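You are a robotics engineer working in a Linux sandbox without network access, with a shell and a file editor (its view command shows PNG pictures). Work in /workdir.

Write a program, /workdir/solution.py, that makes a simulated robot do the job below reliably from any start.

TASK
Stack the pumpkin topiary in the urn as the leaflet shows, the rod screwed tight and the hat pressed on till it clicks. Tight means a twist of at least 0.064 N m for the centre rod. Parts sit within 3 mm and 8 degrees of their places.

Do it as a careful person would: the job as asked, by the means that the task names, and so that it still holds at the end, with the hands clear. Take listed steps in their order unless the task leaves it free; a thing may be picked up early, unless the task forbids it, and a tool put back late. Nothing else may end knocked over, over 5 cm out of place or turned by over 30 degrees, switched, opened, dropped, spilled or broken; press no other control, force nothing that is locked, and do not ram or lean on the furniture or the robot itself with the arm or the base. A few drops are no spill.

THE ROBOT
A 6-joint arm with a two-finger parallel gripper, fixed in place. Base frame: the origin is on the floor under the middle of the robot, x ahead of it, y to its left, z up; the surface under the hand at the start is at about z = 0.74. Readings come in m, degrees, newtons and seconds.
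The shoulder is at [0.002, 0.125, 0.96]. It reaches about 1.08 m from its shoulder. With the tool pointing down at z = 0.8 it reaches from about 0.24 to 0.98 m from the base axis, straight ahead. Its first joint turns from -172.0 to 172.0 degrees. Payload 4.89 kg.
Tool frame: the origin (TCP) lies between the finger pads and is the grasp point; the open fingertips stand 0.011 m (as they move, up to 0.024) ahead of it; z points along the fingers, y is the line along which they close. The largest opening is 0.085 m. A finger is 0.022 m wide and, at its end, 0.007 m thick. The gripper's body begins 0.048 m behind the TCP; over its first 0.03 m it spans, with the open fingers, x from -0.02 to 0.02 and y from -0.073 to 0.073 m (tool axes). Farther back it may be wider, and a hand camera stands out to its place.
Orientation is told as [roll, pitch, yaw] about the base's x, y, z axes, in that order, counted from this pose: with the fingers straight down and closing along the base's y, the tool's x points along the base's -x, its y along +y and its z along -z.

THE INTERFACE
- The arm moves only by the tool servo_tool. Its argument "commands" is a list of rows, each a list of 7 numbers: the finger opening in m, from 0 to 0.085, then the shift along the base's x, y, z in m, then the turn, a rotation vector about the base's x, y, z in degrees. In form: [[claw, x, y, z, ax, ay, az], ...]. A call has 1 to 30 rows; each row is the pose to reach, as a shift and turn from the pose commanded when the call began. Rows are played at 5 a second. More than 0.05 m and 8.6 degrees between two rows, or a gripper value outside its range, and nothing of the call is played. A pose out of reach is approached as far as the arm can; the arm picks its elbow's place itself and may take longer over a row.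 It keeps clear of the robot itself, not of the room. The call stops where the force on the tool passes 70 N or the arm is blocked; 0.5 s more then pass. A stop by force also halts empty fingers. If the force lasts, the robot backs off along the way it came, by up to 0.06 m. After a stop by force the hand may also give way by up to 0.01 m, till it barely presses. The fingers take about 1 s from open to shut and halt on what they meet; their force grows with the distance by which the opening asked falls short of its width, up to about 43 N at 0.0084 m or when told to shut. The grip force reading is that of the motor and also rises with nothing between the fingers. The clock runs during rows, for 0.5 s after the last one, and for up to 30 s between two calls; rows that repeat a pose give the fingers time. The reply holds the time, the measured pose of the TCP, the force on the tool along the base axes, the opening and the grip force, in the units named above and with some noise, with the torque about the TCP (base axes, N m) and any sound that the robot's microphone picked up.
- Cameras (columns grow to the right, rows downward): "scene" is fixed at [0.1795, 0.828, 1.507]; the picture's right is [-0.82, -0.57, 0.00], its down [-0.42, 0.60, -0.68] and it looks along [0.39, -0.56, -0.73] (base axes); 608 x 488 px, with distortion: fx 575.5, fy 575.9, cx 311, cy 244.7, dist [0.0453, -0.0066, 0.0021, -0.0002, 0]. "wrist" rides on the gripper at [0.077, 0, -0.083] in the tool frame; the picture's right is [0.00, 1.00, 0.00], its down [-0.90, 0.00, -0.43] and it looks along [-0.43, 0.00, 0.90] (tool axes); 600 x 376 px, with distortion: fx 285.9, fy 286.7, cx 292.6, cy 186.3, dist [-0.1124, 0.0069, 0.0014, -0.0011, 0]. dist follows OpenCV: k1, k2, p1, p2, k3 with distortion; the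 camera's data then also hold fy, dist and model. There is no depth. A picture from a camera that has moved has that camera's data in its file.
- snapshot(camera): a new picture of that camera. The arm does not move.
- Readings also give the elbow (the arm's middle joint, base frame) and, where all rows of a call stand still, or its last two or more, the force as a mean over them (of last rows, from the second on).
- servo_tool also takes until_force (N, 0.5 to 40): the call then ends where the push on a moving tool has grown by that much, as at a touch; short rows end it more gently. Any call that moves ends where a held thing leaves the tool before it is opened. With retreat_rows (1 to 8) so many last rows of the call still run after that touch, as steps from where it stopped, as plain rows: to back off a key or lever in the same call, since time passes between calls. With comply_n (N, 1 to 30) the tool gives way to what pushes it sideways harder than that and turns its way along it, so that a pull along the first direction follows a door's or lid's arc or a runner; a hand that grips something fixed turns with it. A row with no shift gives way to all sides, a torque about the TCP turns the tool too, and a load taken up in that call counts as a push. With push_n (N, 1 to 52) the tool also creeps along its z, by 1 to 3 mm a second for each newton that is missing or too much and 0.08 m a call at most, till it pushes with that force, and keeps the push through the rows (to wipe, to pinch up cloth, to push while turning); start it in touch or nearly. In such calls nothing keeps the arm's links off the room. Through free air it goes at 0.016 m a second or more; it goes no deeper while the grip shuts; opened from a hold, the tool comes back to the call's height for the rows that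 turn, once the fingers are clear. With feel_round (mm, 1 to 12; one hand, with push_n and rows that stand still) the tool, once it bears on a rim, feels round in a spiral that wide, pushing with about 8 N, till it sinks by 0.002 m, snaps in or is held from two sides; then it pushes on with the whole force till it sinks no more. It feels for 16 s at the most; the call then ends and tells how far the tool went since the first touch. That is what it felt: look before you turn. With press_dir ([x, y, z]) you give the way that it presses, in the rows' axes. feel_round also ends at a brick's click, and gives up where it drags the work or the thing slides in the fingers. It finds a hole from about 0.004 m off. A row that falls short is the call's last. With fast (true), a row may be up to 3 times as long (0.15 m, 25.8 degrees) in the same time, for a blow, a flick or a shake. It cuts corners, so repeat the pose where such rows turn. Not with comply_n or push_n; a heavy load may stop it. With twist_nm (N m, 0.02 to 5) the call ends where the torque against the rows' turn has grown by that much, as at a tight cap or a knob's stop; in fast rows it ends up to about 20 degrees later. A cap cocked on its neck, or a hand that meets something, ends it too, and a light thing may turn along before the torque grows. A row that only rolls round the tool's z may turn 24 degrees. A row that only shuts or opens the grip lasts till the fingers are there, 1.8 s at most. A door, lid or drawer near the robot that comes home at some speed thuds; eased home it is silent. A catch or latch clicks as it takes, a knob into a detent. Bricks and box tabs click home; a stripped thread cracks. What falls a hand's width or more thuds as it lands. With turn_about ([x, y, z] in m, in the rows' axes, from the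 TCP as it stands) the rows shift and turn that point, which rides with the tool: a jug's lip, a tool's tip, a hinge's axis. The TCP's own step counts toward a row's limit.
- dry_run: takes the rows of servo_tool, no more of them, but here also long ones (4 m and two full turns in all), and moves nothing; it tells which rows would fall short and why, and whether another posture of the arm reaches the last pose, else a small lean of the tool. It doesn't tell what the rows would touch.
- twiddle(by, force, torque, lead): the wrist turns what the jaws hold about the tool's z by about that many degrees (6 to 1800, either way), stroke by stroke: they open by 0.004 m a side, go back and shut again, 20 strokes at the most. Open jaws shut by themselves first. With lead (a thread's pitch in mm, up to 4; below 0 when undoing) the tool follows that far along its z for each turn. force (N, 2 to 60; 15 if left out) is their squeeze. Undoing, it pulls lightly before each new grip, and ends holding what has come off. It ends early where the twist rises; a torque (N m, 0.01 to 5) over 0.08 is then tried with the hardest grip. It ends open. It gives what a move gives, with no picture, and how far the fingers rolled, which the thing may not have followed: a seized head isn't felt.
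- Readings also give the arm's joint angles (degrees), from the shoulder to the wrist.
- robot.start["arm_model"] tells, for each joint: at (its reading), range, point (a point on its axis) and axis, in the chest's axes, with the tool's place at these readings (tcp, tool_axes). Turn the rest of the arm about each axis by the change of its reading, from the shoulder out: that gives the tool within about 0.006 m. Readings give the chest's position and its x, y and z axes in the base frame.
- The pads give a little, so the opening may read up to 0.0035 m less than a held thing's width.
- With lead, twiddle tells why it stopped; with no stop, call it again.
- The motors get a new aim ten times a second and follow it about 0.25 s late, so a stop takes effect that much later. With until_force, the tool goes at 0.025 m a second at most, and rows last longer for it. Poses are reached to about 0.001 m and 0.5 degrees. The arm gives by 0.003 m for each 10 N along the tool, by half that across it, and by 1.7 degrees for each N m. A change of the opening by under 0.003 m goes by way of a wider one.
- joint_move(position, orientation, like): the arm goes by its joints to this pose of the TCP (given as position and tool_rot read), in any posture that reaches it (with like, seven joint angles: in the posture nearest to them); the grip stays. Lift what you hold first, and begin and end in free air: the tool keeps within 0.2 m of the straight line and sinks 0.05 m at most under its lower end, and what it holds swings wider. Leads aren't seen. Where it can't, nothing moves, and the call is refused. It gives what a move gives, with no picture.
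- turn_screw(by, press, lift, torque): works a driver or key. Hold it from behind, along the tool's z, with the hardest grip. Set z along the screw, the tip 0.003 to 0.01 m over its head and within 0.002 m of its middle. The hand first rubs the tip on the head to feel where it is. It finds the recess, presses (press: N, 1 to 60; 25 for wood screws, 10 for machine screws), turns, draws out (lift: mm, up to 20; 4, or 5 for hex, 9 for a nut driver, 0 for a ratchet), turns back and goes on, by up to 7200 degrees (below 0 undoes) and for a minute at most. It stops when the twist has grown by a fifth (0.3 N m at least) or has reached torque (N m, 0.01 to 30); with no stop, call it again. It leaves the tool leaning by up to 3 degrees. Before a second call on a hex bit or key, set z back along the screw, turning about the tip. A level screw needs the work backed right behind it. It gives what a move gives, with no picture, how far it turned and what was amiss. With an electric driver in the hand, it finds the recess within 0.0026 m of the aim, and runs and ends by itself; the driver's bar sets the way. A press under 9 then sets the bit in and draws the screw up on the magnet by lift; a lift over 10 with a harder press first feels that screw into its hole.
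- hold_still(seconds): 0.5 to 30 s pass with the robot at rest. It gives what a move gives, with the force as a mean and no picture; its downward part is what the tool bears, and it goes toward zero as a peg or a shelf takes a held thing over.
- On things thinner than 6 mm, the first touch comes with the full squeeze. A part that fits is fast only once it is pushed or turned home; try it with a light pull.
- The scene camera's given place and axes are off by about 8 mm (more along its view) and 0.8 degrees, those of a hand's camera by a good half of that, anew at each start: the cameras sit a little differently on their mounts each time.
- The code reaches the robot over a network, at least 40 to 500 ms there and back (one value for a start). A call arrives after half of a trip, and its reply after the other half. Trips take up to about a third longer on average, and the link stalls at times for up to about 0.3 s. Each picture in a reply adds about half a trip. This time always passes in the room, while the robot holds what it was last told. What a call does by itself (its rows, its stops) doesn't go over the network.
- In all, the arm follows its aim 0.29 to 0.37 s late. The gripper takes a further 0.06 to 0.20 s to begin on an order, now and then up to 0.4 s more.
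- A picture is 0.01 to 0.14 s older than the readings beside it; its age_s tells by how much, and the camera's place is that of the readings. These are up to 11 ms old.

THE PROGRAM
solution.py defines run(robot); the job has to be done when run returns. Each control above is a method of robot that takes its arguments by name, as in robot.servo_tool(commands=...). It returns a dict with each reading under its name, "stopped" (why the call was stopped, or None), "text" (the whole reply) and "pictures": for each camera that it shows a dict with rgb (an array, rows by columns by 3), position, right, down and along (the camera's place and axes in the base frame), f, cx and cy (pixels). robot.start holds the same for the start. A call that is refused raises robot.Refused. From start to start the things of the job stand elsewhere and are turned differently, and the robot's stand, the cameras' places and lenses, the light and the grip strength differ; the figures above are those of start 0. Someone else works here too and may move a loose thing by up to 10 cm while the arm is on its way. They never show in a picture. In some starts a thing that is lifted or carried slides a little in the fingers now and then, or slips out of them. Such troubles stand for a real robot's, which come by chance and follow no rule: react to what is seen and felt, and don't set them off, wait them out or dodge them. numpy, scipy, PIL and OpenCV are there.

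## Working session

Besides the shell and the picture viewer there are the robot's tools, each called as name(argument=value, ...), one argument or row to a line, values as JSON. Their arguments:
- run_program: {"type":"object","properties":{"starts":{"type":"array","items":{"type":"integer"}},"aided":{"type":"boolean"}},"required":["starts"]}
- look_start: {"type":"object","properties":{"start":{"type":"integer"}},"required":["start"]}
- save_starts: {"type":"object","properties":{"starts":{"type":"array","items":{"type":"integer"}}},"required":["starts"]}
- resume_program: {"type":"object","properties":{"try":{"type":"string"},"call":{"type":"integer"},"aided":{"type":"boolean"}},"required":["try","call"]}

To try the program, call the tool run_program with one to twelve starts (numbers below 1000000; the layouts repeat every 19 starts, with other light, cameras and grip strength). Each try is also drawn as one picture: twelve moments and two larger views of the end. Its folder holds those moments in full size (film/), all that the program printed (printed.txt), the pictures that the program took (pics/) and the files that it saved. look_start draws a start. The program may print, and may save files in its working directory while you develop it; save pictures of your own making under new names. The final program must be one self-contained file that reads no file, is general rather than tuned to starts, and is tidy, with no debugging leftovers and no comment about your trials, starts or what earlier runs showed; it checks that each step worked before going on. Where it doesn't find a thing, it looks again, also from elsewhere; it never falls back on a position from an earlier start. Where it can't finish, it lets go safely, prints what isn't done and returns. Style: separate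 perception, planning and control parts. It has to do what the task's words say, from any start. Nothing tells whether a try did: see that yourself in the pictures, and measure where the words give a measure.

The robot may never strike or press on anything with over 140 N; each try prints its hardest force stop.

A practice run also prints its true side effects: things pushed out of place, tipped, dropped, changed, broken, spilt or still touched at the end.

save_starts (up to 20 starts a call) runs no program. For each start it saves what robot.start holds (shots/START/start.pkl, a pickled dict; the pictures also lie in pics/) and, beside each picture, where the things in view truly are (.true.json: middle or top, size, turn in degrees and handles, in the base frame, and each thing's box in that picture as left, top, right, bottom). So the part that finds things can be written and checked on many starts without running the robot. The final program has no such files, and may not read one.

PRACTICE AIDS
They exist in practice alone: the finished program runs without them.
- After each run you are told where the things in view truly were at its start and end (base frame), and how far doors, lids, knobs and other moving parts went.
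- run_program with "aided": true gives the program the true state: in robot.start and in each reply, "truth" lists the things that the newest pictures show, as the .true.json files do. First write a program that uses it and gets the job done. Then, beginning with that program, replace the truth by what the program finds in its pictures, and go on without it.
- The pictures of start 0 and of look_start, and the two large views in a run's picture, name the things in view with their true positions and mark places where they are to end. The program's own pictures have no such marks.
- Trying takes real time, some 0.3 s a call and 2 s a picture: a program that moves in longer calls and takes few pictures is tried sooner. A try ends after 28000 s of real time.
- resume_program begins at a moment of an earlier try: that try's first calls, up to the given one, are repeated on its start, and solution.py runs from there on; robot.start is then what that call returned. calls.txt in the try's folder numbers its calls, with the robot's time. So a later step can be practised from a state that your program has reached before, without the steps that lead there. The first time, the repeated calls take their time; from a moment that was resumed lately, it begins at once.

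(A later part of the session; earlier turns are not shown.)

```bash
cd /workdir; cat src/10_common.py src/20_perception.py
```

```text
"""Build the pumpkin topiary: rod, pumpkins and leaf collars in turn, then the hat.

Parts of this file:
  1. the kit, the hand and some geometry
  2. perception: what the pictures show
  3. planning: reach, clearance, grasps and paths
  4. control: moving and feeling
  5. the job, step by step
"""
import re
from dataclasses import dataclass, field, replace
from functools import cached_property, lru_cache

import cv2
import numpy as np
from scipy import ndimage, optimize
from scipy.sparse import csgraph
from scipy.spatial.transform import Rotation

# =============================================================================
# 1. The kit, the hand and some geometry (m, degrees, N)
# =============================================================================


@dataclass(frozen=True)
class Kind:
    """A kind of thing on the table."""
    name: str
    colour: str
    radius: float
    height: float
    grip: float = 0.0    # width between the pads when it is held


ROD = Kind("centre rod", "wood", 0.006, 0.136, 0.012)
LARGE = Kind("orange pumpkin", "orange", 0.0290, 0.040, 0.0555)
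MEDIUM = Kind("white pumpkin", "grey", 0.0253, 0.035, 0.0475)
SMALL = Kind("purple pumpkin", "purple", 0.0211, 0.030, 0.040)
COLLAR = Kind("leaf collar", "leaf", 0.0239, 0.009, 0.0445)
HAT = Kind("witch hat", "black", 0.028, 0.056, 0.032)
MOSS = Kind("moss in the urn", "moss", 0.0474, 0.0)
PLINTH = Kind("plinth of the urn", "grey", 0.053, 0.0)
TRAY = Kind("tray", "grey", 0.135, 0.0)
LEAFLET = Kind("leaflet", "grey", 0.21, 0.0)

PUMPKINS = (LARGE, MEDIUM, SMALL)
STACK = (LARGE, COLLAR, MEDIUM, COLLAR, SMALL)      # from the moss upward, as on the leaflet
KIT = (ROD, *STACK, HAT)
LOBE = 45.0                                         # pumpkins and collars have eight lobes
BORE_RADIUS, HAT_SOCKET = 0.0069, 0.012

NOMINAL_TABLE = 0.74
URN_RADIUS, MOSS_HEIGHT = 0.055, 0.070
STUD_HEIGHT, THREAD_LENGTH = 0.012, 0.006
PLINTH_REACH, PLINTH_HEIGHT = 0.076, 0.018
TRAY_SIZE, TRAY_CORNER, TRAY_FLOOR, TRAY_RIM = (0.17, 0.21), 0.014, 0.004, 0.012
PEG_RADIUS, PEG_FOOT, PEG_TOP = 0.012, 0.006, 0.024  # the rod waits on a peg on one of the trays
LEAFLET_LEAN, LEAFLET_HEIGHT = 30.0, 0.265
CLOTH_TIERS = ((0.01, 0.03), (0.025, 0.07), (0.04, 0.115))   # a heap's height, so far in from its edge
THREAD_PITCH_MM = 1.0

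FULL_OPEN, PAD_WIDTH = 0.085, 0.022
CAMERA_IN_TOOL = np.array([0.077, 0.0, -0.083])
CAMERA_PITCH = 25.5      # with this lean of the tool the hand camera looks straight down
THREADING_LEAN = 27.0    # with this lean the rod passes between the palm and the camera
HOVER = 0.05             # the last look at a part is taken this high over the grasp
UP = np.array([0.0, 0.0, 1.0])
TOOL_DOWN = np.diag([-1.0, 1.0, -1.0])


class Trouble(Exception):
    """A step did not work; the message says what was seen or felt."""


def rotation(vector_deg):
    return Rotation.from_rotvec(vector_deg, degrees=True).as_matrix()


def rotation_vector(matrix):
    return Rotation.from_matrix(matrix).as_rotvec(degrees=True)


def turn_between(a, b):
    """The least turn that takes the unit vector a to b."""
    cross = np.cross(a, b)
    return rotation(unit(cross) * np.degrees(np.arctan2(np.linalg.norm(cross), a @ b)))


def angle_between(a, b):
    return float(np.degrees(np.arccos(np.clip(a @ b, -1, 1))))


def square_grid(steps):
    """Level shifts, rows along y and columns along x."""
    return np.stack([*np.meshgrid(steps, steps), np.zeros((len(steps),) * 2)], -1)


def heading(angle):
    angle = np.radians(angle)
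    return np.stack([np.cos(angle), np.sin(angle), np.zeros_like(angle)], -1)


def azimuth(vector):
    return float(np.degrees(np.arctan2(vector[1], vector[0])))


def wrap(angle, period=360.0):
    return (angle + period / 2) % period - period / 2


def unit(vector):
    return vector / np.maximum(np.linalg.norm(vector, axis=-1, keepdims=True), 1e-12)


def apart(a, b):
    """Distance between two places seen from above."""
    return float(np.hypot(a[0] - b[0], a[1] - b[1]))


def at_height(point, z):
    return np.array([point[0], point[1], z])


@dataclass(frozen=True, eq=False)
class Thing:
    """A thing and its place; its own z is its axis, its own x points between two lobes."""
    kind: Kind
    centre: np.ndarray
    frame: np.ndarray = field(default_factory=lambda: np.eye(3))

    @property
    def axis(self):
        return self.frame[:, 2]

    @property
    def yaw(self):
        return azimuth(self.frame[:, 0])

    @property
    def tilt(self):
        return angle_between(self.axis, UP)

    @property
    def foot(self):
        return self.centre - self.axis * self.kind.height / 2

    @property
    def top(self):
        return self.centre + self.axis * self.kind.height / 2

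    def moved(self, shift, turn=np.zeros(3)):
        return Thing(self.kind, self.centre + shift, rotation(turn) @ self.frame)

    def to_own(self, place):
        return (place - self.centre) @ self.frame

    def to_base(self, own):
        return self.centre + own @ self.frame.T


@dataclass(frozen=True, eq=False)
class Pose:
    """A pose of the tool: its body leans toward the heading `yaw`, with the camera on top."""
    point: np.ndarray
    yaw: float
    lean: float = 0.0
    roll: float = 0.0

    @cached_property
    def axes(self):
        angles = [self.roll, self.lean, self.yaw]
        return Rotation.from_euler("xyz", angles, degrees=True).as_matrix() @ TOOL_DOWN

    def shifted(self, shift):
        return replace(self, point=self.point + shift)

    def raised(self, rise):
        return self.shifted(rise * UP)

    def turned(self, turn, pivot):
        """The pose after a turn, given as a matrix, about a place."""
        roll, lean, yaw = Rotation.from_matrix(turn @ self.axes @ TOOL_DOWN).as_euler("xyz", degrees=True)
        return Pose(pivot + turn @ (self.point - pivot), self.yaw + wrap(yaw - self.yaw), lean, roll)

    def toward(self, other, share):
        def mix(a, b):
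            return a + share * (b - a)
        return Pose(mix(self.point, other.point), mix(self.yaw, other.yaw),
                    mix(self.lean, other.lean), mix(self.roll, other.roll))

    def steps_to(self, other, shift, turn):
        """Poses along the straight way to `other`, no farther apart than shift and turn."""
        angle = np.hypot(other.yaw - self.yaw, np.hypot(other.lean - self.lean, other.roll - self.roll))
        count = int(np.ceil(max(np.linalg.norm(other.point - self.point) / shift, angle / turn, 1.0)))
        return [self.toward(other, (k + 1) / count) for k in range(count)]

    def with_tool_point_at(self, in_tool, place):
        """The same attitude, moved so that a point that rides with the tool is at `place`."""
        return replace(self, point=place - self.axes @ in_tool)

    def to_tool(self, place):
        return (place - self.point) @ self.axes

    def to_base(self, in_tool):
        return self.point + in_tool @ self.axes.T

    def holding(self, thing):
        """The thing in the tool's frame."""
        return Thing(thing.kind, self.to_tool(thing.centre), self.axes.T @ thing.frame)

    def carrying(self, held):
        """A held thing in the base frame."""
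        return Thing(held.kind, self.to_base(held.centre), self.axes @ held.frame)

    def placed(self, spheres):
        return np.c_[self.to_base(spheres[:, :3]), spheres[:, 3]]


@dataclass
class Scene:
    """What is known of the work place."""
    table: float = NOMINAL_TABLE
    moss: np.ndarray = None                      # middle of the moss in the urn
    urn_yaw: float = 0.0
    leaflet: Thing = None                        # middle of its lower edge; its x points into it
    trays: list = field(default_factory=list)
    cloth_distance: callable = None              # how far places are from the heaps of cloth
    peg: np.ndarray = None
    loose: list = field(default_factory=list)
    mounted: int = 0                             # how many parts of the kit are in their places

    @property
    def wanted(self):
        return KIT[self.mounted:]

    def place(self, index):
        """A part of the kit as it sits in the finished topiary."""
        kind = KIT[index]
        foot = ROD.height - HAT_SOCKET if kind is HAT else sum(below.height for below in KIT[1:index])
        return Thing(kind, self.moss + (foot + kind.height / 2) * UP, rotation(self.urn_yaw * UP))

    def support(self, place):
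        """Height of the surface that a part at this place stands on."""
        return self.table + TRAY_FLOOR * any(tray_distance(tray, place) < 0 for tray in self.trays)


def tray_distance(tray, places):
    """Signed distance from a tray's outer edge, seen from above; below zero inside."""
    over = np.abs(tray.to_own(places)[..., :2]) - (np.array(TRAY_SIZE) / 2 - TRAY_CORNER)
    return np.linalg.norm(np.maximum(over, 0), axis=-1) + np.minimum(over.max(-1), 0) - TRAY_CORNER


def fingertip_reach(opening):
    """How far the fingertips stand ahead of the TCP; they swing on links as they close."""
    link = 0.0571
    return 0.011 + link * (np.sqrt(1 - ((opening / 2 - 0.005) / link) ** 2) - 0.754)


def finger_spheres(opening):
    """Small spheres (x, y, z, radius) over the two fingers, in the tool frame."""
    half, tip = opening / 2, fingertip_reach(opening)
    outline = [(0.001, 0.001), (0.006, 0.001), (0.012, 0.007), (0.012, 0.016), (0.012, 0.026)]
    return np.array([(x, side * (half + out), tip - back, 0.001) for side in (-1, 1)
                     for x in (-0.010, -0.005, 0.0, 0.005, 0.010) for out, back in outline])


def hand_spheres(opening):
    """Spheres over the linkage, the body and the camera, in the tool frame."""
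    half, tip = opening / 2, fingertip_reach(opening)
    spheres = [(0, 0, z, 0.044) for z in (-0.125, -0.15, -0.18)]
    spheres += [(0.082, 0, -0.101, 0.023), (0.05, 0, -0.115, 0.010)]
    for side in (-1, 1):
        links = np.linspace((0, side * (half + 0.021), tip - 0.046), (0, side * 0.060, -0.076), 4)
        spheres += [(*place, 0.015) for place in links]
        spheres += [(0, side * (half + 0.006), tip - 0.040, 0.015), (0, side * 0.010, -0.066, 0.019),
                    (0, side * 0.030, -0.085, 0.020)]
        spheres += [(-0.044, side * 0.012, z, 0.017) for z in (-0.092, -0.110)]
    return np.array(spheres)


def finger_hulls(opening):
    """Corners of convex bodies round each finger and its links, in the tool frame."""
    half, tip = opening / 2, fingertip_reach(opening)
    finger = [(half, tip), (half + 0.008, tip), (half + 0.013, tip - 0.006), (half + 0.013, tip - 0.04), (half, tip - 0.04)]
    links = [(half + 0.001, tip - 0.036), (half + 0.022, tip - 0.036), (0.072, -0.066), (0.3 * half + 0.002, -0.07)]
    return [np.array([(x, side * y, z) for y, z in outline for x in (-depth, depth)])
            for side in (-1, 1) for outline, depth in ((finger, 0.0115), (links, 0.016))]


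# =============================================================================
# 2. Perception
# =============================================================================

# Colours as log(red / green) and log(blue / green), once the table's wood has set the white balance.
WOOD_TINT = (0.22, -0.33)
TINTS = {"wood": [WOOD_TINT, (0.27, -0.45), (0.16, -0.2)], "grey": [(0.01, -0.02)], "moss": [(-0.16, -0.41)],
         "leaf": [(-0.31, -0.85)], "orange": [(0.70, -1.2), (0.6, -0.65)], "purple": [(0.6, 1.0), (0.3, 0.55)]}
TONE_AXES = np.array([[1 / 3, 1 / 3, 1 / 3], [1, -1, 0], [0, -1, 1]], np.float32)
DARK_LEVEL = 8.0
HAT_PROFILE = [(0.0277, 0.0), (0.0277, 0.0036), (0.016, 0.005), (0.0135, 0.017), (0.0005, 0.056)]
ROD_PROFILE = [(0.0055, 0.0), (0.0059, 0.004), (0.0059, 0.133), (0.004, 0.136)]


class View:
    """A picture with the place of its camera; `mount` corrects that place in the camera's axes."""

    def __init__(self, picture, mount=np.zeros(6), hulls=()):
        self.rgb = cv2.GaussianBlur(np.asarray(picture["rgb"], np.float32), (0, 0), 0.6)
        self.focal = np.array([picture["f"], picture.get("fy", picture["f"])], float)
        self.middle = np.array([picture["cx"], picture["cy"]], float)
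        self.lens = np.array(picture.get("dist", np.zeros(5)), float)
        self.given_position = np.array(picture["position"], float)
        self.given_axes = Rotation.from_matrix([picture["right"], picture["down"], picture["along"]]).as_matrix()
        self.hulls = hulls
        self.correct(mount)

    def correct(self, mount):
        self.mount = mount
        self.position = self.given_position + mount[:3] @ self.given_axes
        self.axes = rotation(mount[3:]) @ self.given_axes
        vars(self).pop("clear", None)

    def project(self, points):
        local = (points - self.position) @ self.axes.T
        depth = np.maximum(local[..., 2], 1e-3)
        x, y = np.clip(local[..., 0] / depth, -1.8, 1.8), np.clip(local[..., 1] / depth, -1.8, 1.8)
        k1, k2, p1, p2, k3 = self.lens
        r2 = x * x + y * y
        radial = 1 + r2 * (k1 + r2 * (k2 + r2 * k3))
        bent = [x * radial + 2 * p1 * x * y + p2 * (r2 + 2 * x * x),
                y * radial + 2 * p2 * x * y + p1 * (r2 + 2 * y * y)]
        return np.stack(bent, -1) * self.focal + self.middle

    def line_pixels(self, points, tangents):
        """Where points on lines are in the picture, and the lines' normals there."""
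        pixels = self.project(points)
        along = unit(self.project(points + 1e-4 * tangents) - pixels)
        return pixels, np.stack([along[..., 1], -along[..., 0]], -1)

    def aim(self, z):
        """The place at height z in the middle of the picture."""
        return self.position + self.axes[2] * (z - self.position[2]) / min(self.axes[2][2], -0.1)

    @cached_property
    def clear(self):
        """1 where the picture is not covered by the robot's own fingers."""
        mask = np.pad(np.ones(np.subtract(self.rgb.shape[:2], 4), np.uint8), 2)
        for corners in self.hulls:
            cv2.fillConvexPoly(mask, cv2.convexHull(self.project(corners).round().astype(np.int32)), 0)
        return mask.astype(np.float32)

    @cached_property
    def tone(self):
        """Brightness and two tints on a log scale, with the wood at its usual values."""
        tone = np.log(self.rgb + DARK_LEVEL) @ TONE_AXES.T
        some = tone[::3, ::3].reshape(-1, 3)
        wood = some[(some[:, 0] > 4.2) & (np.abs(some[:, 1:] - WOOD_TINT) < (0.19, 0.2)).all(1)]
        usual = np.median(wood, 0) if len(wood) > 200 else np.array([5.0, *WOOD_TINT])
        return (tone - usual + (0.0, *WOOD_TINT)).astype(np.float32)

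    @cached_property
    def colours(self):
        """For each colour's name, 1 where the picture has that colour."""
        tint = self.tone[..., 1:]
        miss = np.array([np.min([np.linalg.norm(tint - np.float32(each), axis=-1) for each in tints], 0)
                         for tints in TINTS.values()])
        masks = {name: miss.argmin(0) == k for k, name in enumerate(TINTS)}
        masks["black"] = self.tone[..., 0] < -0.7 - 1.5 * np.linalg.norm(tint - (0.08, -0.05), axis=-1)
        return {name: mask.astype(np.float32) for name, mask in masks.items()}

    @cached_property
    def slopes(self):
        """How the tone changes along the columns and along the rows."""
        tone = cv2.GaussianBlur(self.tone * np.float32([1.0, 2.0, 2.0]), (0, 0), 0.8)
        return [cv2.Sobel(tone, cv2.CV_32F, dx, 1 - dx, scale=1 / 4) for dx in (1, 0)]


def sample(image, pixels, method=cv2.INTER_LINEAR):
    """Values of an image at an array of pixels; zero outside it."""
    flat = pixels.reshape(-1, 2).astype(np.float32)
    rows = np.resize(flat, (-(-len(flat) // 512), 512, 2))
    values = cv2.remap(image, rows, None, method).reshape((-1,) + image.shape[2:])
    return values[:len(flat)].reshape(pixels.shape[:-1] + image.shape[2:])


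# ---- What the things look like ----------------------------------------------


@lru_cache(maxsize=None)
def surface(kind):
    """Points on a part's surface, in its own frame."""
    angles = np.arange(0, 360, LOBE / 16 if kind in PUMPKINS else 1.25)[:, None]
    if kind in PUMPKINS:
        latitude = np.radians(np.linspace(-88, 88, 37))
        girth = np.cos(latitude) ** 0.75
        groove = 0.17 * (1 - np.abs(np.sin(np.radians(4 * angles))) ** 0.37)
        radii = kind.radius * (0.3 + 0.7 * girth) * (1 - groove * girth ** 0.67)
        heights = kind.height / 2 * np.sin(latitude)
    elif kind is COLLAR:
        radii = np.interp(np.abs(wrap(angles, LOBE)), [0, 7.5, 15, 22.5], [0.0176, 0.0211, 0.0232, kind.radius])
        heights = np.array([-0.003, kind.height / 2])
    else:
        profile = np.array(HAT_PROFILE if kind is HAT else ROD_PROFILE)
        if kind is HAT:
            profile = np.vstack([profile[:-2], np.linspace(profile[-2], profile[-1], 24)])
        radii, heights = profile[:, 0], profile[:, 1] - kind.height / 2
    return (heading(angles) * radii[..., None] + heights[:, None] * UP).reshape(-1, 3)


def outline(kind, eye, count=96):
    """Evenly spaced points and tangents on a part's outline as an eye sees it, in its own frame."""
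    points = surface(kind)
    middle = -0.016 * UP if kind is HAT else np.zeros(3)
    along = unit(middle - eye)
    plane = turn_between(UP, -along)[:, :2]
    flat = (points - eye) @ plane / ((points - eye) @ along)[:, None]
    if kind is ROD:
        order = cv2.convexHull(flat.astype(np.float32), returnPoints=False)[:, 0]
    else:
        sector = (np.arctan2(flat[:, 1], flat[:, 0]) / (2 * np.pi) % 1 * count).astype(int)
        order = np.lexsort((np.hypot(*flat.T), sector))
        order = order[np.append(np.diff(sector[order]) != 0, True)]
    order = np.append(order, order[0])
    length = np.append(0, np.cumsum(np.linalg.norm(np.diff(flat[order], axis=0), axis=1)))
    even = np.linspace(0, length[-1], count, endpoint=False)
    chosen = np.stack([np.interp(even, length, column) for column in points[order].T], -1)
    flat = (chosen - eye) @ plane / ((chosen - eye) @ along)[:, None]
    return chosen, unit(np.roll(flat, -1, 0) - np.roll(flat, 1, 0)) @ plane.T


def circle(radius, z, count, facing=None, least=0.0):
    """Points and tangents of a level circle; with `facing`, only its side toward that direction."""
    angles = np.arange(count) * 360 / count
    if facing is not None:
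        angles = angles[heading(angles) @ facing > least]
    return radius * heading(angles) + z * UP, heading(angles + 90)


def segment(a, b, count):
    return np.linspace(a, b, count), np.tile(unit(np.subtract(b, a)), (count, 1))


def bore_rims(kind, eye):
    """The near rim of a part's bore, and as much of the far rim as shows through it."""
    near, far = np.sign(eye[2]) * (kind.height / 2 - 0.001 * (kind is not COLLAR)) * np.array([1, -1])
    points, tangents = circle(BORE_RADIUS, far, 28)
    crossing = points + (eye - points) * (near - far) / (eye[2] - far)
    shown = np.hypot(crossing[:, 0], crossing[:, 1]) < BORE_RADIUS - 0.0008
    return [circle(BORE_RADIUS, near, 28), (points[shown], tangents[shown])]


def lines_of(thing, view):
    """Points and tangents, in the thing's own frame, of the lines that it shows in a view."""
    kind, eye = thing.kind, thing.to_own(view.position)
    if kind is MOSS:
        lines = [circle(kind.radius, 0.0, 180)]
    elif kind in (TRAY, PLINTH):
        x, y = np.array(TRAY_SIZE) / 2 if kind is TRAY else (kind.radius, kind.radius)
        corner = TRAY_CORNER if kind is TRAY else 0.002
        lines = [segment((side * x, corner - y, 0), (side * x, y - corner, 0), 30) for side in (-1, 1)]
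        lines += [segment((corner - x, side * y, 0), (x - corner, side * y, 0), 30) for side in (-1, 1)]
    elif kind is LEAFLET:
        slope = 0.08 * np.array([np.tan(np.radians(LEAFLET_LEAN)), 0, 1])
        left, right = np.array([0, kind.radius, 0]), np.array([0, -kind.radius, 0])
        lines = [segment(left, right, 60), segment(left, left + slope, 10), segment(right, right + slope, 10)]
    else:
        lines = [outline(kind, eye)]
        if kind is HAT:
            lines += [circle(radius, z - kind.height / 2, 40, unit(eye), least)
                      for (radius, z), least in zip(HAT_PROFILE[2:4], (-0.1, -0.25))]
        elif kind in STACK and abs(unit(eye)[2]) > 0.5:
            lines += bore_rims(kind, eye)
    return np.vstack([points for points, _ in lines]), np.vstack([tangents for _, tangents in lines])


# ---- Measuring a thing by its edges -----------------------------------------


def nearest_edges(view, pixels, normals, reach, brightness_counts):
    """Along each normal, how far off the clearest edge is (in pixels) and how far it can be trusted."""
    offsets = np.arange(-reach - 1, reach + 1.01, 0.25)
    colours = sample(view.rgb, pixels[:, None] + normals[:, None] * offsets[:, None], cv2.INTER_CUBIC)
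    tone = colours / (colours.mean(1, keepdims=True) + DARK_LEVEL) @ TONE_AXES.T * (brightness_counts, 2.0, 2.0)
    step = np.linalg.norm(tone[:, 8:] - tone[:, :-8], axis=-1)
    offsets = offsets[4:-4]
    peaks = (step >= np.roll(step, 1, 1)) & (step > np.roll(step, -1, 1))
    peaks[:, [0, -1]] = False
    best = np.argmax(peaks * step * np.exp(-0.7 * (offsets / reach) ** 2), 1)
    strength = (peaks * step)[np.arange(len(best)), best]
    return offsets[best], np.clip((strength - 0.03) / 0.12, 0, 1)


@dataclass
class Measurement:
    thing: Thing
    support: float       # share of the visible lines that the pictures confirm
    visible: float       # share of the lines that are in the pictures


def measure(thing, views, shift_spread, turn_spread=0.0, mount_spread=0.0, reaches=(4, 2.5, 1.5)):
    """Fit a thing's lines to the edges in the views. The spreads tell how far off its place, its
    attitude and the camera's mount may be; a corrected mount is left in the views."""
    spread = np.concatenate([np.broadcast_to(shift_spread, 3), np.broadcast_to(turn_spread, 3),
                             np.broadcast_to(mount_spread, 6)])
    free, mount = np.flatnonzero(spread), views[0].mount
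    brightness_counts = 1.0 if thing.kind in KIT else 0.0

    def posed(values):
        change = np.zeros(12)
        change[free] = values * spread[free]
        if spread[6:].any():
            for view in views:
                view.correct(mount + change[6:])
        return thing.moved(change[:3], change[3:6])

    def misses(values):
        now = posed(values)
        return np.concatenate([np.sum((view.project(now.to_base(own)) - found) * normals, 1)
                               for view, own, found, normals, _ in pairs])

    def residuals(values):
        miss = misses(values)
        softened = np.sign(miss) * np.sqrt(np.log1p((3 * miss / reach) ** 2))
        return np.append(0.7 * softened * np.sqrt(trust), values)

    values = np.zeros(len(free))
    for reach in reaches:
        now, pairs, total = posed(values), [], 0
        for view in views:
            own, tangents = lines_of(now, view)
            pixels, normals = view.line_pixels(now.to_base(own), tangents @ now.frame.T)
            shown = sample(view.clear, pixels) > 0.99
            total += len(own)
            if shown.sum() > 4:
                offsets, trust = nearest_edges(view, pixels[shown], normals[shown], reach, brightness_counts)
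                found = pixels[shown] + normals[shown] * offsets[:, None]
                pairs.append((view, own[shown], found, normals[shown], trust))
        if not pairs:
            return Measurement(thing, 0.0, 0.0)
        trust = np.concatenate([pair[-1] for pair in pairs])
        values = optimize.least_squares(residuals, values, max_nfev=10, ftol=1e-4).x
    pixel = min(np.linalg.norm(view.position - thing.centre) / view.focal[0] for view in views)
    support = np.mean((np.abs(misses(values)) < np.clip(0.00075 / pixel, 0.8, 1.4)) * np.minimum(1, 2 * trust))
    return Measurement(posed(values), float(support), len(trust) / total)


def edge_agreement(view, pixels, normals):
    """From 0 to 1: how clearly an edge runs through each pixel, square to its normal."""
    dx, dy = (sample(slope, pixels) for slope in view.slopes)
    x, y = normals[..., :1], normals[..., 1:]
    across, along = np.linalg.norm(dx * x + dy * y, axis=-1), np.linalg.norm(dx * y - dy * x, axis=-1)
    excess = np.maximum(across - along, 0)
    return excess / (excess + 0.06 + 0.5 * along) * sample(view.clear, pixels)


def best_match(thing, views, reach, turns=(0.0,)):
    """The thing, shifted on its level by up to `reach` and turned about its axis, to suit the views best."""
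    scales = [(view.project(thing.centre + 1e-3 * np.eye(3)[:2]) - view.project(thing.centre)) / 1e-3 for view in views]
    shifts = square_grid(np.arange(-reach, reach + 1e-6, 1.2 / np.abs(scales).max())).reshape(-1, 3)
    rated = []
    for turn in turns:
        turned, score = thing.moved(0.0, turn * thing.axis), 0.0
        for view in views:
            own, tangents = (array[::2] for array in lines_of(turned, view))
            normals = view.line_pixels(turned.to_base(own), tangents @ turned.frame.T)[1]
            score += edge_agreement(view, view.project(turned.to_base(own) + shifts[:, None]), normals).mean(1)
        rated.append((score.max(), turned.moved(shifts[score.argmax()])))
    return max(rated, key=lambda pair: pair[0])[1]
```

```bash
cd /workdir; cat src/21_finding.py src/30_planning.py
```

```text
# ---- Finding things on the table --------------------------------------------

FINGER_MARGIN_PX = 15


class TopView:
    """Pictures laid out as a map of a square piece of one level."""

    def __init__(self, views, middle, reach, cell):
        self.views, self.cell = views, cell
        self.places = middle + square_grid(np.arange(-reach, reach, cell))
        self.pixels = [view.project(self.places) for view in views]
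        self.clear = [sample(cv2.erode(view.clear, np.ones((FINGER_MARGIN_PX,) * 2)), pixels)
                      for view, pixels in zip(views, self.pixels)]

    def kernel_places(self, reach):
        return square_grid(self.cell * np.arange(-int(reach / self.cell), int(reach / self.cell) + 1))

    @cached_property
    def seen(self):
        return np.sum(self.clear, 0)

    def total(self, colour):
        """In how many of the views each place has this colour."""
        return np.sum([sample(view.colours[colour], pixels) * clear
                       for view, pixels, clear in zip(self.views, self.pixels, self.clear)], 0)

    def mean(self, total, kernel):
        """Mean under a kernel round each place; it fades where little of the kernel was seen."""
        kernel = (kernel / kernel.sum()).astype(np.float32)
        return smear(total, kernel) / np.maximum(smear(self.seen, kernel), 0.7)

    def colour_between(self, colour, inner, outer):
        radii = np.linalg.norm(self.kernel_places(outer), axis=-1)
        return self.mean(self.total(colour), (radii >= inner) & (radii <= outer))

    def roundness(self, radius):
        """How well a circle of this radius round each place follows edges."""
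        around = self.kernel_places(radius + 0.006)
        ring = np.exp(-0.5 * ((np.linalg.norm(around, axis=-1) - radius) / 0.0015) ** 2)
        twice = 2 * np.arctan2(around[..., 1], around[..., 0])
        ring /= ring.sum()
        total = 0.0
        for view, pixels, clear in zip(self.views, self.pixels, self.clear):
            tone = sample(view.tone, pixels) * np.float32([1.0, 2.0, 2.0])
            dx, dy = (cv2.Sobel(tone, cv2.CV_32F, k, 1 - k, scale=1 / 4) for k in (1, 0))
            weight = cv2.erode(clear, np.ones((3, 3))) / ((dx * dx + dy * dy).sum(-1) + 0.1 ** 2)
            total += smear((dx * dx - dy * dy).sum(-1) * weight, ring * np.cos(twice))
            total += smear((2 * dx * dy).sum(-1) * weight, ring * np.sin(twice))
        return total / np.maximum(smear(self.seen, ring), 0.8)

    def peaks(self, score, spacing, least):
        """(score, place) of the local maxima, the best first."""
        size = 2 * int(spacing / self.cell) + 1
        found = np.argwhere((score == ndimage.maximum_filter(score, size)) & (score > least))
        return sorted(((float(score[r, c]), self.places[r, c]) for r, c in found), key=lambda peak: -peak[0])


def smear(image, kernel):
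    return cv2.filter2D(image.astype(np.float32), -1, kernel.astype(np.float32), borderType=cv2.BORDER_CONSTANT)


def find_moss(views, near, reach=0.6):
    """The green disc in the urn, on the level of `near`, or None. A stack may hide its middle."""
    top = TopView(views, near, reach, 0.003)
    score = top.colour_between("moss", 0.031, 0.043) - top.colour_between("moss", 0.054, 0.066)
    peaks = top.peaks(cv2.GaussianBlur(score, (0, 0), 1.0), 0.05, 0.55)
    return Thing(MOSS, peaks[0][1]) if peaks else None


def best_template(top, kind, inside, outside, yaws, allowed):
    """Where a template is most grey inside and least so outside: (score, thing)."""
    around, grey, rated = top.kernel_places(kind.radius + 0.04), top.total("grey"), []
    for yaw in yaws:
        own = around @ rotation(yaw * UP)
        score = (top.mean(grey, inside(own)) + top.mean(top.seen - grey, outside(own)) - 1) * allowed(top.places, yaw)
        place = np.unravel_index(score.argmax(), score.shape)
        rated.append((score[place], Thing(kind, top.places[place], rotation(yaw * UP))))
    return max(rated, key=lambda pair: pair[0])


def find_leaflet(views, scene):
    """The lower edge of the leaflet, which stands behind the urn and faces it."""
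    def paper(own):
        return (own[..., 0] > 0.002) & (own[..., 0] < 0.035) & (np.abs(own[..., 1]) < LEAFLET.radius - 0.01)

    def table(own):
        return (np.abs(own[..., 0] + 0.012) < 0.01) & (np.abs(own[..., 1]) < LEAFLET.radius) | \
               (np.abs(own[..., 0]) < 0.02) & (np.abs(np.abs(own[..., 1]) - LEAFLET.radius - 0.025) < 0.012)

    def behind_urn(places, yaw):
        return (np.abs((places - scene.moss) @ heading(yaw) - 0.23) < 0.17) & \
               (np.abs((places - scene.moss) @ heading(yaw + 90)) < 0.2)

    top = TopView(views, at_height(scene.moss, scene.table), 0.62, 0.005)
    score, leaflet = best_template(top, LEAFLET, paper, table, azimuth(scene.moss) + np.arange(-90, 91, 3), behind_urn)
    return leaflet if score > 0.5 else None


def behind_leaflet(scene, places):
    if scene.leaflet is None:
        return np.zeros(places.shape[:-1], bool)
    own = scene.leaflet.to_own(places)
    return (own[..., 0] > -0.005) & (np.abs(own[..., 1]) < LEAFLET.radius + 0.4 * own[..., 0])


def find_trays(views, scene):
    def band(low, high):
        return lambda own: np.abs(tray_distance(Thing(TRAY, np.zeros(3)), own) - (low + high) / 2) < (high - low) / 2

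    top = TopView(views, at_height(scene.moss, scene.table + TRAY_RIM), 0.5, 0.004)
    free, trays = ~behind_leaflet(scene, top.places), []
    for _ in range(2):
        score, tray = best_template(top, TRAY, band(-0.025, -0.002), band(0.002, 0.016), np.arange(0, 180, 3),
                                    lambda places, yaw: free)
        if score > 0.5:
            trays.append(tray)
            free = free & (tray_distance(tray, top.places) > 0.07)
    return trays


def find_cloth(views, overviews, scene):
    """Heaps of cloth are patches of orange or purple that are much larger than any pumpkin. Returns
    a function that tells how far places are from them, seen from above and below zero inside; or None."""
    top, wide = (TopView(some, at_height(scene.moss, scene.table + 0.015), 0.7, 0.005) for some in (views, overviews))
    heaps, fringe = np.zeros(top.seen.shape, bool), 0.012
    for colour in ("orange", "purple"):
        votes = top.total(colour) + 0.9 * np.minimum(wide.total(colour), 1)
        cloth = (votes > 0.5 * (top.seen + 0.9 * np.minimum(wide.seen, 1))) & ~behind_leaflet(scene, top.places)
        cloth = ndimage.binary_fill_holes(ndimage.binary_closing(cloth, iterations=2))
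        depth = ndimage.distance_transform_edt(cloth) * top.cell
        heaps |= ndimage.binary_propagation(depth > 0.04, mask=depth > fringe)
    if not heaps.any():
        return None
    distance = (ndimage.distance_transform_edt(~heaps) - ndimage.distance_transform_edt(heaps)) * top.cell - fringe
    nearness, corner, cell = np.float32(1 - distance), top.places[0, 0], top.cell
    return lambda places: 1 - sample(nearness, (places - corner)[..., :2] / cell)


def part_candidates(kind, views, scene, near, reach):
    """(score, part) for each place round `near` that has the roundness and colour of a standing part."""
    level, radius = {ROD: (PEG_FOOT, PEG_RADIUS), HAT: (0.005, HAT.radius)}.get(
        kind, (kind.height / 2 + 0.003, kind.radius - 0.0013))
    top = TopView(views, at_height(near, scene.table + level), reach, 0.002)

    def inside(*colours):
        return sum(top.colour_between(colour, 0.0, 0.8 * radius) for colour in colours)

    colour = top.colour_between(kind.colour, 0.4 * radius, 0.8 * radius)
    if kind is HAT:                 # its brim may shine grey, but its band stays orange
        band = inside("orange")
        colour = (1.5 * colour + 4 * np.minimum(band, 0.1)) * (band < 0.6) * (inside("purple", "leaf") < 0.3)
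    elif kind is MEDIUM:            # in shadow it takes on the colour of the table
        colour = (1 + colour) / 2 * (1 - 2 * inside("orange", "purple", "leaf", "moss", "black"))
    elif kind is ROD:               # what shows from above is the round foot of its peg
        colour *= 2 * top.colour_between("grey", 1.2 * radius, 2 * radius)
    else:
        colour -= top.colour_between(kind.colour, 1.35 * radius, 1.7 * radius)
    beside_urn = np.linalg.norm((top.places - scene.moss)[..., :2], axis=-1) > URN_RADIUS + 0.005
    score = top.roundness(radius) * np.clip(colour, 0, 1) * beside_urn * ~behind_leaflet(scene, top.places)
    return [(value, standing(kind, place, scene)) for value, place in top.peaks(score, 0.02, 0.25)]


def standing(kind, place, scene):
    foot = scene.table + PEG_FOOT if kind is ROD else scene.support(place)
    return Thing(kind, at_height(place, foot + kind.height / 2))


def in_sight(thing, view):
    """How much of the thing's lines is in the picture and not behind the fingers."""
    own = lines_of(thing, view)[0]
    return float(sample(view.clear, view.project(thing.to_base(own))).mean())


def confirm(part, views, reach):
    """Measure an upright part that is within `reach` of its place, in the two views that show it best."""
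    def worth(view):
        return in_sight(part, view) ** 3 / np.linalg.norm(view.position - part.centre)

    shown = sorted((view for view in views if in_sight(part, view) > 0.55), key=worth)[-2:]
    if not shown:
        return Measurement(part, 0.0, 0.0)
    lobed = part.kind in STACK
    part = best_match(part, shown, reach, np.arange(-LOBE / 2, LOBE / 2, LOBE / 6) if lobed else (0.0,))
    return measure(part, shown, (0.003, 0.003, 0.0), (0.0, 0.0, 6.0 * lobed))


def find_parts(kind, views, scene, near, reach):
    """(sureness, part) for the parts of this kind that stand round `near`, the surest first."""
    rated = []
    for score, part in part_candidates(kind, views, scene, near, reach)[:6]:
        found = confirm(part, views, 0.005)
        if score * found.support > 0.23 and found.support > 0.45:
            rated.append((score * found.support, found.thing))
    return sorted(rated, key=lambda pair: -pair[0])


def update_parts(scene, views, near, reach):
    """Bring the list of loose parts up to date; returns those that the views show."""
    def is_new(part):
        return all(apart(part.centre, other.centre) > 0.02 for other in seen)

    def may_be_there(part):
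        return max(in_sight(part, view) for view in views) < 0.8 or confirm(part, views, 0.003).support > 0.45

    rated = [pair for kind in dict.fromkeys(scene.wanted)
             for pair in find_parts(kind, views, scene, near, reach)[:scene.wanted.count(kind)]]
    seen = []
    for _, part in sorted(rated, key=lambda pair: -pair[0]):
        if is_new(part):
            seen.append(part)
    scene.loose = [part for part in scene.loose if is_new(part) and may_be_there(part)] + seen
    return seen


def update_furnishings(scene, views, overviews):
    """Find the leaflet, the trays and the cloths in the hand camera's views and the scene camera's."""
    leaflet = find_leaflet(views + overviews[-1:], scene)
    if leaflet is not None:
        scene.leaflet = measure(leaflet, views, (0.006, 0.006, 0.0), (0.0, 0.0, 2.0), reaches=(6, 3, 1.5)).thing
    scene.trays = [measure(tray, views, (0.005, 0.005, 0.0), (0.0, 0.0, 2.0), reaches=(5, 2.5, 1.5)).thing
                   for tray in find_trays(views, scene)]
    scene.cloth_distance = find_cloth(views, overviews, scene)


def calibrate(views, moss, height_spread):
    """Correct the hand camera's mount, so that all views agree on the disc of moss; measures that disc."""
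    return measure(Thing(MOSS, moss), views, (0.01, 0.01, height_spread),
                   mount_spread=(0.004, 0.004, 0.008, 0.5, 0.5, 0.5), reaches=(12, 8, 5, 3, 2, 1.5))


def measure_urn_yaw(scene, views):
    plinth = Thing(PLINTH, at_height(scene.moss, scene.table + PLINTH_HEIGHT))
    plinth = best_match(plinth, views, 0.0, np.arange(0, 90, 2.0))
    return measure(plinth, views, 0.0, (0.0, 0.0, 3.0)).thing.yaw


def measure_moss(view, expected):
    """The middle of the moss, on the level where it is expected, or None."""
    for guess in (Thing(MOSS, expected), find_moss([view], expected, 0.2)):
        if guess is not None:
            found = measure(guess, [view], (0.004, 0.004, 0.0), reaches=(6, 3, 1.5))
            if found.support * found.visible > 0.42:
                return found.thing.centre
    return None


def measure_held(part, view):
    """A held part that may have slid or turned in the fingers."""
    if part.kind is ROD:
        return measure(part, [view], 0.003, (1.5, 1.5, 0.0), reaches=(8, 4, 2.5, 1.5))
    lobed = part.kind in STACK
    part = best_match(part, [view], 0.008, np.arange(-LOBE / 2, LOBE / 2, LOBE / 6) if lobed else (0.0,))
    return measure(part, [view], 0.003, (4.0, 4.0, 6.0 * lobed), reaches=(5, 3, 2, 1.5))


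def revised_hold(expected, seen):
    """A held part stays where the fingers took it, unless the picture clearly shows that it slid or tipped."""
    shift = seen.foot - expected.foot
    if np.hypot(*shift[:2]) > 0.002 or abs(shift[2]) > 0.0035 or angle_between(seen.axis, expected.axis) > 2.5:
        return seen
    return replace(expected, frame=turn_between(seen.axis, expected.axis) @ seen.frame)


def rod_is_down(view, scene):
    """Whether the rod stands on the urn's axis with its foot on the moss."""
    rod = scene.place(0)
    seen = measure(rod, [view], (0.0003, 0.0003, 0.004), reaches=(6, 3, 1.5))
    return seen.support > 0.6 and seen.thing.centre[2] < rod.centre[2] + 0.0025


def shows_on_stack(view, scene):
    """Whether the next part of the kit is in its place, where its colour covers that of the part below."""
    part = scene.place(scene.mounted)
    below = KIT[scene.mounted - 1] if scene.mounted > 1 else MOSS
    ring = np.vstack([circle(radius, 0.0, 36)[0] for radius in (0.011, 0.013, 0.015)])
    pixels = view.project(ring + (part.foot + 0.008 * UP if part.kind is HAT else part.top))
    own, beneath = (sample(view.colours[kind.colour], pixels).mean() for kind in (part.kind, below))
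    return own > beneath + 0.1


class Eyes:
    """Takes pictures, and keeps the correction for the hand camera's mount."""

    def __init__(self, robot, hand):
        self.robot, self.hand = robot, hand
        self.mount = np.zeros(6)

    def hand_view(self):
        hulls = [self.hand.pose.to_base(corners) for corners in finger_hulls(self.hand.width)]
        return View(self.robot.snapshot(camera="wrist")["pictures"]["wrist"], self.mount, hulls)

    def overview(self):
        return View(self.robot.snapshot(camera="scene")["pictures"]["scene"])


# =============================================================================
# 3. Planning
# =============================================================================


class ArmModel:
    """Kinematics of the arm in the posture it starts in: elbow up, wrist over the tool."""

    JOINT_MARGIN = 4.0
    LEAST_ELBOW_BEND = 14.0

    def __init__(self, start):
        model = start["arm_model"]
< truncated lines 312-386 >
...ck - kind.height / 2, 12)[0]
    return np.c_[part.to_base(own), np.full(len(own), thick)]


class Obstacles:
    """Distances to all that stands on the table; most of it is taken as upright cylinders."""

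    def __init__(self, scene):
        self.scene = scene
        posts = []
        if scene.moss is not None:
            x, y, z = scene.moss
            posts += [(x, y, URN_RADIUS, z + 0.002), (x, y, PLINTH_REACH, scene.table + PLINTH_HEIGHT),
                      (x, y, 0.003, z + STUD_HEIGHT)]
        if scene.peg is not None:
            posts.append((*scene.peg[:2], 0.004, scene.table + PEG_TOP))
        for part in scene.loose + [scene.place(index) for index in range(scene.mounted)]:
            posts += self.posts_of(part)
        self.posts = posts

    @staticmethod
    def posts_of(part):
        kind, (x, y, _) = part.kind, part.centre
        if kind is HAT:
            return [(x, y, kind.radius, part.foot[2] + 0.004), (x, y, kind.grip / 2, part.top[2])]
        return [(x, y, kind.radius, part.top[2])]

    def distance(self, places):
        def beside_and_above(beside, above):
            return np.where((beside > 0) & (above > 0), np.hypot(beside, above), np.maximum(beside, above))

        scene, z = self.scene, places[..., 2]
        nearest = np.full(z.shape, 1.0)
        for x, y, radius, top in self.posts:
            beside = np.hypot(places[..., 0] - x, places[..., 1] - y) - radius
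            nearest = np.minimum(nearest, beside_and_above(beside, z - top))
        for tray in scene.trays:
            beside = np.abs(tray_distance(tray, places) + 0.003) - 0.003
            nearest = np.minimum(nearest, beside_and_above(beside, z - scene.table - TRAY_RIM))
        if scene.cloth_distance is not None:
            beside = scene.cloth_distance(places)
            for inset, height in CLOTH_TIERS:
                nearest = np.minimum(nearest, beside_and_above(beside + inset, z - scene.table - height))
        if scene.leaflet is not None:
            lean = np.radians(LEAFLET_LEAN)
            setback = np.clip(z - scene.table, 0, LEAFLET_HEIGHT) * np.tan(lean)
            before = (setback - scene.leaflet.to_own(places)[..., 0]) * np.cos(lean) - 0.003
            nearest = np.minimum(nearest, np.maximum(before, z - scene.table - LEAFLET_HEIGHT - 0.01))
        return nearest


def approach_opening(kind):
    return kind.grip + (0.022 if kind in (ROD, HAT) else 0.016)


def grip_poses(part, yaw, lean):
    """Poses that hold an upright part from this side: the deep hold first, then a shallow one."""
    kind, pose = part.kind, Pose(part.centre, yaw, lean)
    if kind is ROD:
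        return [replace(pose, point=part.top - 0.022 * UP)]
    sine, cosine = np.sin(np.radians(max(lean, 0.1))), np.cos(np.radians(lean))
    corner = np.array([-PAD_WIDTH / 2, 0, fingertip_reach(kind.grip)])
    level, up = np.array([cosine, 0, sine]), np.array([sine, 0, -cosine])
    # The pads' lowest corner comes `below` the middle of the part, and `bearing` below its widest band.
    if kind is HAT:
        depths = [(kind.height / 2 - 0.005, 0.006)]
    elif kind is COLLAR:
        depths = [(0.003, 0.0065)]
    else:
        depths = [(below, below) for below in (min(0.014, kind.height / 2 - 0.003), 0.006)]
    poses = []
    for below, bearing in depths:
        back = -bearing * sine / cosine
        front = min(bearing * cosine / sine, PAD_WIDTH / cosine + back)
        poses.append(pose.with_tool_point_at(corner + below * up + (back + front) / 2 * level, part.centre))
    return poses


def rod_passes(held, length):
    """Whether the rod misses palm and camera when it stands out of a held part by this length."""
    x, _, z = (held.top + np.outer(np.linspace(0, length, 20), held.axis)).T
    palm = (z < -0.046) & (x - ROD.radius < 0.021 + 0.017 * (z < -0.08))
    camera = (z < -0.082) & (x + ROD.radius > 0.064)
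    return length < 0 or not (palm | camera).any()


def upright_attitude(held):
    """Lean and roll of the tool that make a held part stand upright."""
    x, y, z = TOOL_DOWN @ held.axis
    return -float(np.degrees(np.arcsin(x))), float(np.degrees(np.arctan2(y, z)))


def next_aim(misses, catch):
    """Where a pin most likely is, as a shift from where it was seen, now that it was missed at these
    shifts. A part goes over the pin when it comes within `catch` of it."""
    shifts = square_grid(np.linspace(-5 * catch, 5 * catch, 41))
    chance = (1 + np.sum(shifts ** 2, -1) / catch ** 2) ** -2.0
    for miss in misses:
        chance *= 1 - 0.9 * np.exp(-(np.linalg.norm(shifts - at_height(miss, 0.0), axis=-1) / catch) ** 4)
    return shifts[np.unravel_index(ndimage.gaussian_filter(chance, 2.5).argmax(), chance.shape)]


class Planner:
    """Chooses poses and paths that the arm can reach without touching anything."""

    PATH_MARGIN = 0.015
    LEANS = (THREADING_LEAN, 14.0, 0.0, 35.0, 42.0)

    def __init__(self, model, scene, hand):
        self.model, self.scene, self.hand = model, scene, hand

    def supposing(self, **changes):
        """A planner for the scene with some things changed or left out."""
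        return Planner(self.model, replace(self.scene, **changes), self.hand)

    # ---- Reach and room ----

    @property
    def hub(self):
        """A place in open space, between the base and the urn, where the tool can take any attitude."""
        bearing = 0.0 if self.scene.moss is None else np.clip(azimuth(self.scene.moss), -50, 90)
        return 0.52 * heading(bearing) + (self.scene.table + 0.34) * UP

    def clearance(self, poses, opening, held=None):
        """For each pose the least gap round fingers, hand, arm and held part; -1 if out of reach."""
        obstacles = Obstacles(self.scene)
        joints, reached = self.model.inverse(poses)
        fingers, body = finger_spheres(opening), hand_spheres(opening)
        if held is not None:
            fingers = np.vstack([fingers, part_spheres(held)])

        def gaps(spheres, table_counts):
            distance = obstacles.distance(spheres[..., :3])
            if table_counts:
                distance = np.minimum(distance, spheres[..., 2] - self.scene.table)
            return (distance - spheres[..., 3]).min(1)

        # The bulkier and the less exactly known a piece of the robot is, the more room it gets.
        gap = np.minimum.reduce([gaps(np.array([pose.placed(fingers) for pose in poses]), False),
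                                 gaps(np.array([pose.placed(body) for pose in poses]), True) - 0.003,
                                 gaps(self.model.link_spheres(joints), True) - 0.010])
        return np.where(reached, gap, -1.0)

    def robot_accepts(self, poses):
        """Whether the robot, which knows its own body, would reach these poses."""
        way = [replace(self.hand.pose, point=self.hub), replace(poses[0], point=self.hub)]
        return self.hand.rehearse(way + poses)[len(way):].all()

    def best(self, options, opening, held=None, enough=0.015, least=0.001):
        """Of options (poses, cost), the last pose of the one that has room at the lowest cost, or None."""
        if not options:
            return None
        gaps = np.split(self.clearance([pose for poses, _ in options for pose in poses], opening, held),
                        np.cumsum([len(poses) for poses, _ in options])[:-1])
        rated = sorted((cost + 3 * max(0.0, 1 - gap.min() / enough), k)
                       for k, ((_, cost), gap) in enumerate(zip(options, gaps)) if gap.min() >= least)
        return next((options[k][0][-1] for _, k in rated if self.robot_accepts(options[k][0])), None)

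    def yaws(self, point, step, phase=0.0):
        """All yaws phase + k * step that the last joint allows near this point."""
        middle = self.model.natural_yaw(point)
        first = middle + wrap(phase - middle, step)
        return [yaw for yaw in first + step * np.arange(-180 // step, 180 // step + 1) if abs(yaw - middle) < 178]

    # ---- Paths ----

    def way_points(self, start, goal):
        """Poses that a path may go through: over its ends, from there toward the hub, and at the hub."""
        places = [self.hub]
        for end, other in ((start, goal), (goal, start)):
            inward = unit(at_height(self.hub - end.point, 0.0))
            heights = {end.point[2] + rise for rise in (0.02, 0.06, 0.12, 0.2)} | {other.point[2]}
            places += [at_height(end.point + shift * inward, z) for shift in (0.0, 0.12) for z in heights
                       if end.point[2] < z < self.hub[2] + 0.1]
        return [replace(end, point=place) for place in places for end in (start, goal)]

    def path(self, goal):
        """The shortest clear way from here to goal, through as few way points as will do."""
        hand = self.hand
        nodes = [hand.pose, goal] + self.way_points(hand.pose, goal)
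        gaps = self.clearance(nodes, hand.gap, hand.held)
        if gaps[1] < 0:
            raise Trouble("a pose that is needed is blocked or out of reach")

        def room_needed(poses):
            points = np.array([pose.point for pose in poses])
            near_ends = [max(gaps[k], -0.02) - 0.002 + 0.1 * np.linalg.norm(points - nodes[k].point, axis=1)
                         for k in (0, 1)]
            return np.minimum(self.PATH_MARGIN, np.minimum(*near_ends))

        @lru_cache(maxsize=None)
        def is_clear(a, b):
            poses = nodes[a].steps_to(nodes[b], 0.012, 5.0)
            return (self.clearance(poses, hand.gap, hand.held) >= room_needed(poses)).all()

        places = np.array([(*pose.point, pose.yaw / 400, pose.lean / 200) for pose in nodes])
        length = np.linalg.norm(places[:, None] - places, axis=-1) + 0.03
        length[:, gaps < room_needed(nodes)] = np.inf
        while True:
            before = csgraph.dijkstra(length, indices=0, return_predecessors=True)[1]
            if before[1] < 0:
                raise Trouble("no clear path was found for the arm")
            legs = [(before[1], 1)]
            while legs[0][0] != 0:
                legs.insert(0, (before[legs[0][0]], legs[0][0]))
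            blocked = next((leg for leg in legs if not is_clear(*leg)), None)
            if blocked is None:
                route = [nodes[end] for _, end in legs]
                blocked = next((leg for leg, reached in zip(legs, hand.rehearse(route)) if not reached), None)
                if blocked is None:
                    return route
            length[blocked] = np.inf

    # ---- Poses to look from ----

    @staticmethod
    def camera_pose(target, distance, yaw, lean, aside=(0.0, 0.0)):
        """The pose from which the hand camera sees target, `aside` of the picture's middle."""
        pitch = np.radians(CAMERA_PITCH)
        along, down = np.array([-np.sin(pitch), 0, np.cos(pitch)]), np.array([-np.cos(pitch), 0, -np.sin(pitch)])
        ray = unit(along + aside[0] * np.array([0.0, 1.0, 0.0]) + aside[1] * down)
        return Pose(target, yaw, lean).with_tool_point_at(CAMERA_IN_TOOL + distance * ray, target)

    def close_view(self, target, distance, yaw, lean=CAMERA_PITCH, aside=(0.0, 0.0)):
        """A free pose near the one asked for, from which the hand camera sees target, or None."""
        options = [([self.camera_pose(target, distance + farther, turned, lean + steeper, aside)],
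                    abs(turned - yaw) / 100 + 20 * farther + steeper / 8)
                   for farther in (0.0, 0.04, 0.08) for steeper in (0, 15, 30) for turned in self.yaws(target, 15, yaw)]
        return self.best(options, self.hand.gap, self.hand.held, enough=0.03, least=0.012)

    def high_view(self, target, turn=0.0):
        """A pose over all that stands on the table, as near as can be to looking down on target, or None."""
        options = []
        for share in np.arange(0, 0.9, 0.1):
            place = at_height(target + share * (self.hub - target), self.scene.table)
            options += [([self.camera_pose(place, 0.44, self.model.natural_yaw(place) + turn + more, 15.0)],
                         10 * share + abs(more) / 60) for more in (0, -25, 25, -50, 50)]
        return self.best(options, self.hand.gap, self.hand.held)

    # ---- Poses to work in ----

    def grasp(self, part, rod_length):
        """A pose that holds an upright part, with each pad across two lobes where that has room, and
        that leaves a way for the rod, if that is to stand out of the part; None if there is none."""
        kind, options = part.kind, []
        leans = {ROD: (0.0, 14.0, 27.0), HAT: np.arange(0.0, 43.0, 7.0)}.get(kind, self.LEANS)
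        for rank, lean in enumerate(leans):
            for yaw in self.yaws(part.centre, LOBE / 2 if kind is COLLAR else LOBE / 4, part.yaw):
                off_lobes = abs(wrap(yaw - part.yaw, LOBE)) / (LOBE / 2) if kind in STACK else 0.0
                for shallow, pose in enumerate(grip_poses(part, yaw, lean)):
                    cost = 5 * rank + 2.0 * np.sqrt(off_lobes) + 1.2 * shallow + abs(yaw - self.hand.pose.yaw) / 400
                    if rod_passes(pose.holding(part), rod_length):
                        options.append(([pose.raised(rise) for rise in (HOVER + 0.01, 0.025, 0.008, 0.0)], cost))
        others = [other for other in self.scene.loose if apart(other.centre, part.centre) > 0.02]
        return self.supposing(loose=others, peg=None).best(options, approach_opening(kind), enough=0.008)

    def setting_pose(self, place, travel):
        """The pose that sets the held part upright on its place, coming from `travel` above it; or None."""
        held, now = self.hand.held, self.hand.pose
        lean, roll = upright_attitude(held)
        if held.kind in STACK:
            yaws = self.yaws(place.centre, LOBE, place.yaw - Pose(now.point, 0.0, lean, roll).carrying(held).yaw)
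        else:
            yaws = self.yaws(place.centre, 15.0, now.yaw)
        wished = self.model.natural_yaw(place.centre) if held.kind is ROD else now.yaw
        options = []
        for yaw in yaws:
            pose = Pose(place.foot, yaw, lean, roll).with_tool_point_at(held.foot, place.foot)
            options.append(([pose.raised(travel), pose.raised(travel / 2), pose], abs(yaw - wished) / 100))
        return self.supposing(mounted=0).best(options, approach_opening(held.kind), enough=0.02, least=-0.002)

    def free_place(self, kind):
        """A place for a part on the open table, on the robot's side of the urn."""
        scene = self.scene
        around = heading(azimuth(self.hub - scene.moss if apart(self.hub, scene.moss) > 0.1 else -scene.moss)
                         + np.arange(-80, 81, 10.0))
        places = np.concatenate([scene.moss + radius * around for radius in (0.15, 0.18, 0.21)])
        places[:, 2] = scene.table + TRAY_RIM
        room = np.minimum(Obstacles(scene).distance(places), 0.07) - 0.05 * np.linalg.norm(places - self.hub, axis=1)
        return standing(kind, places[room.argmax()], scene)
```

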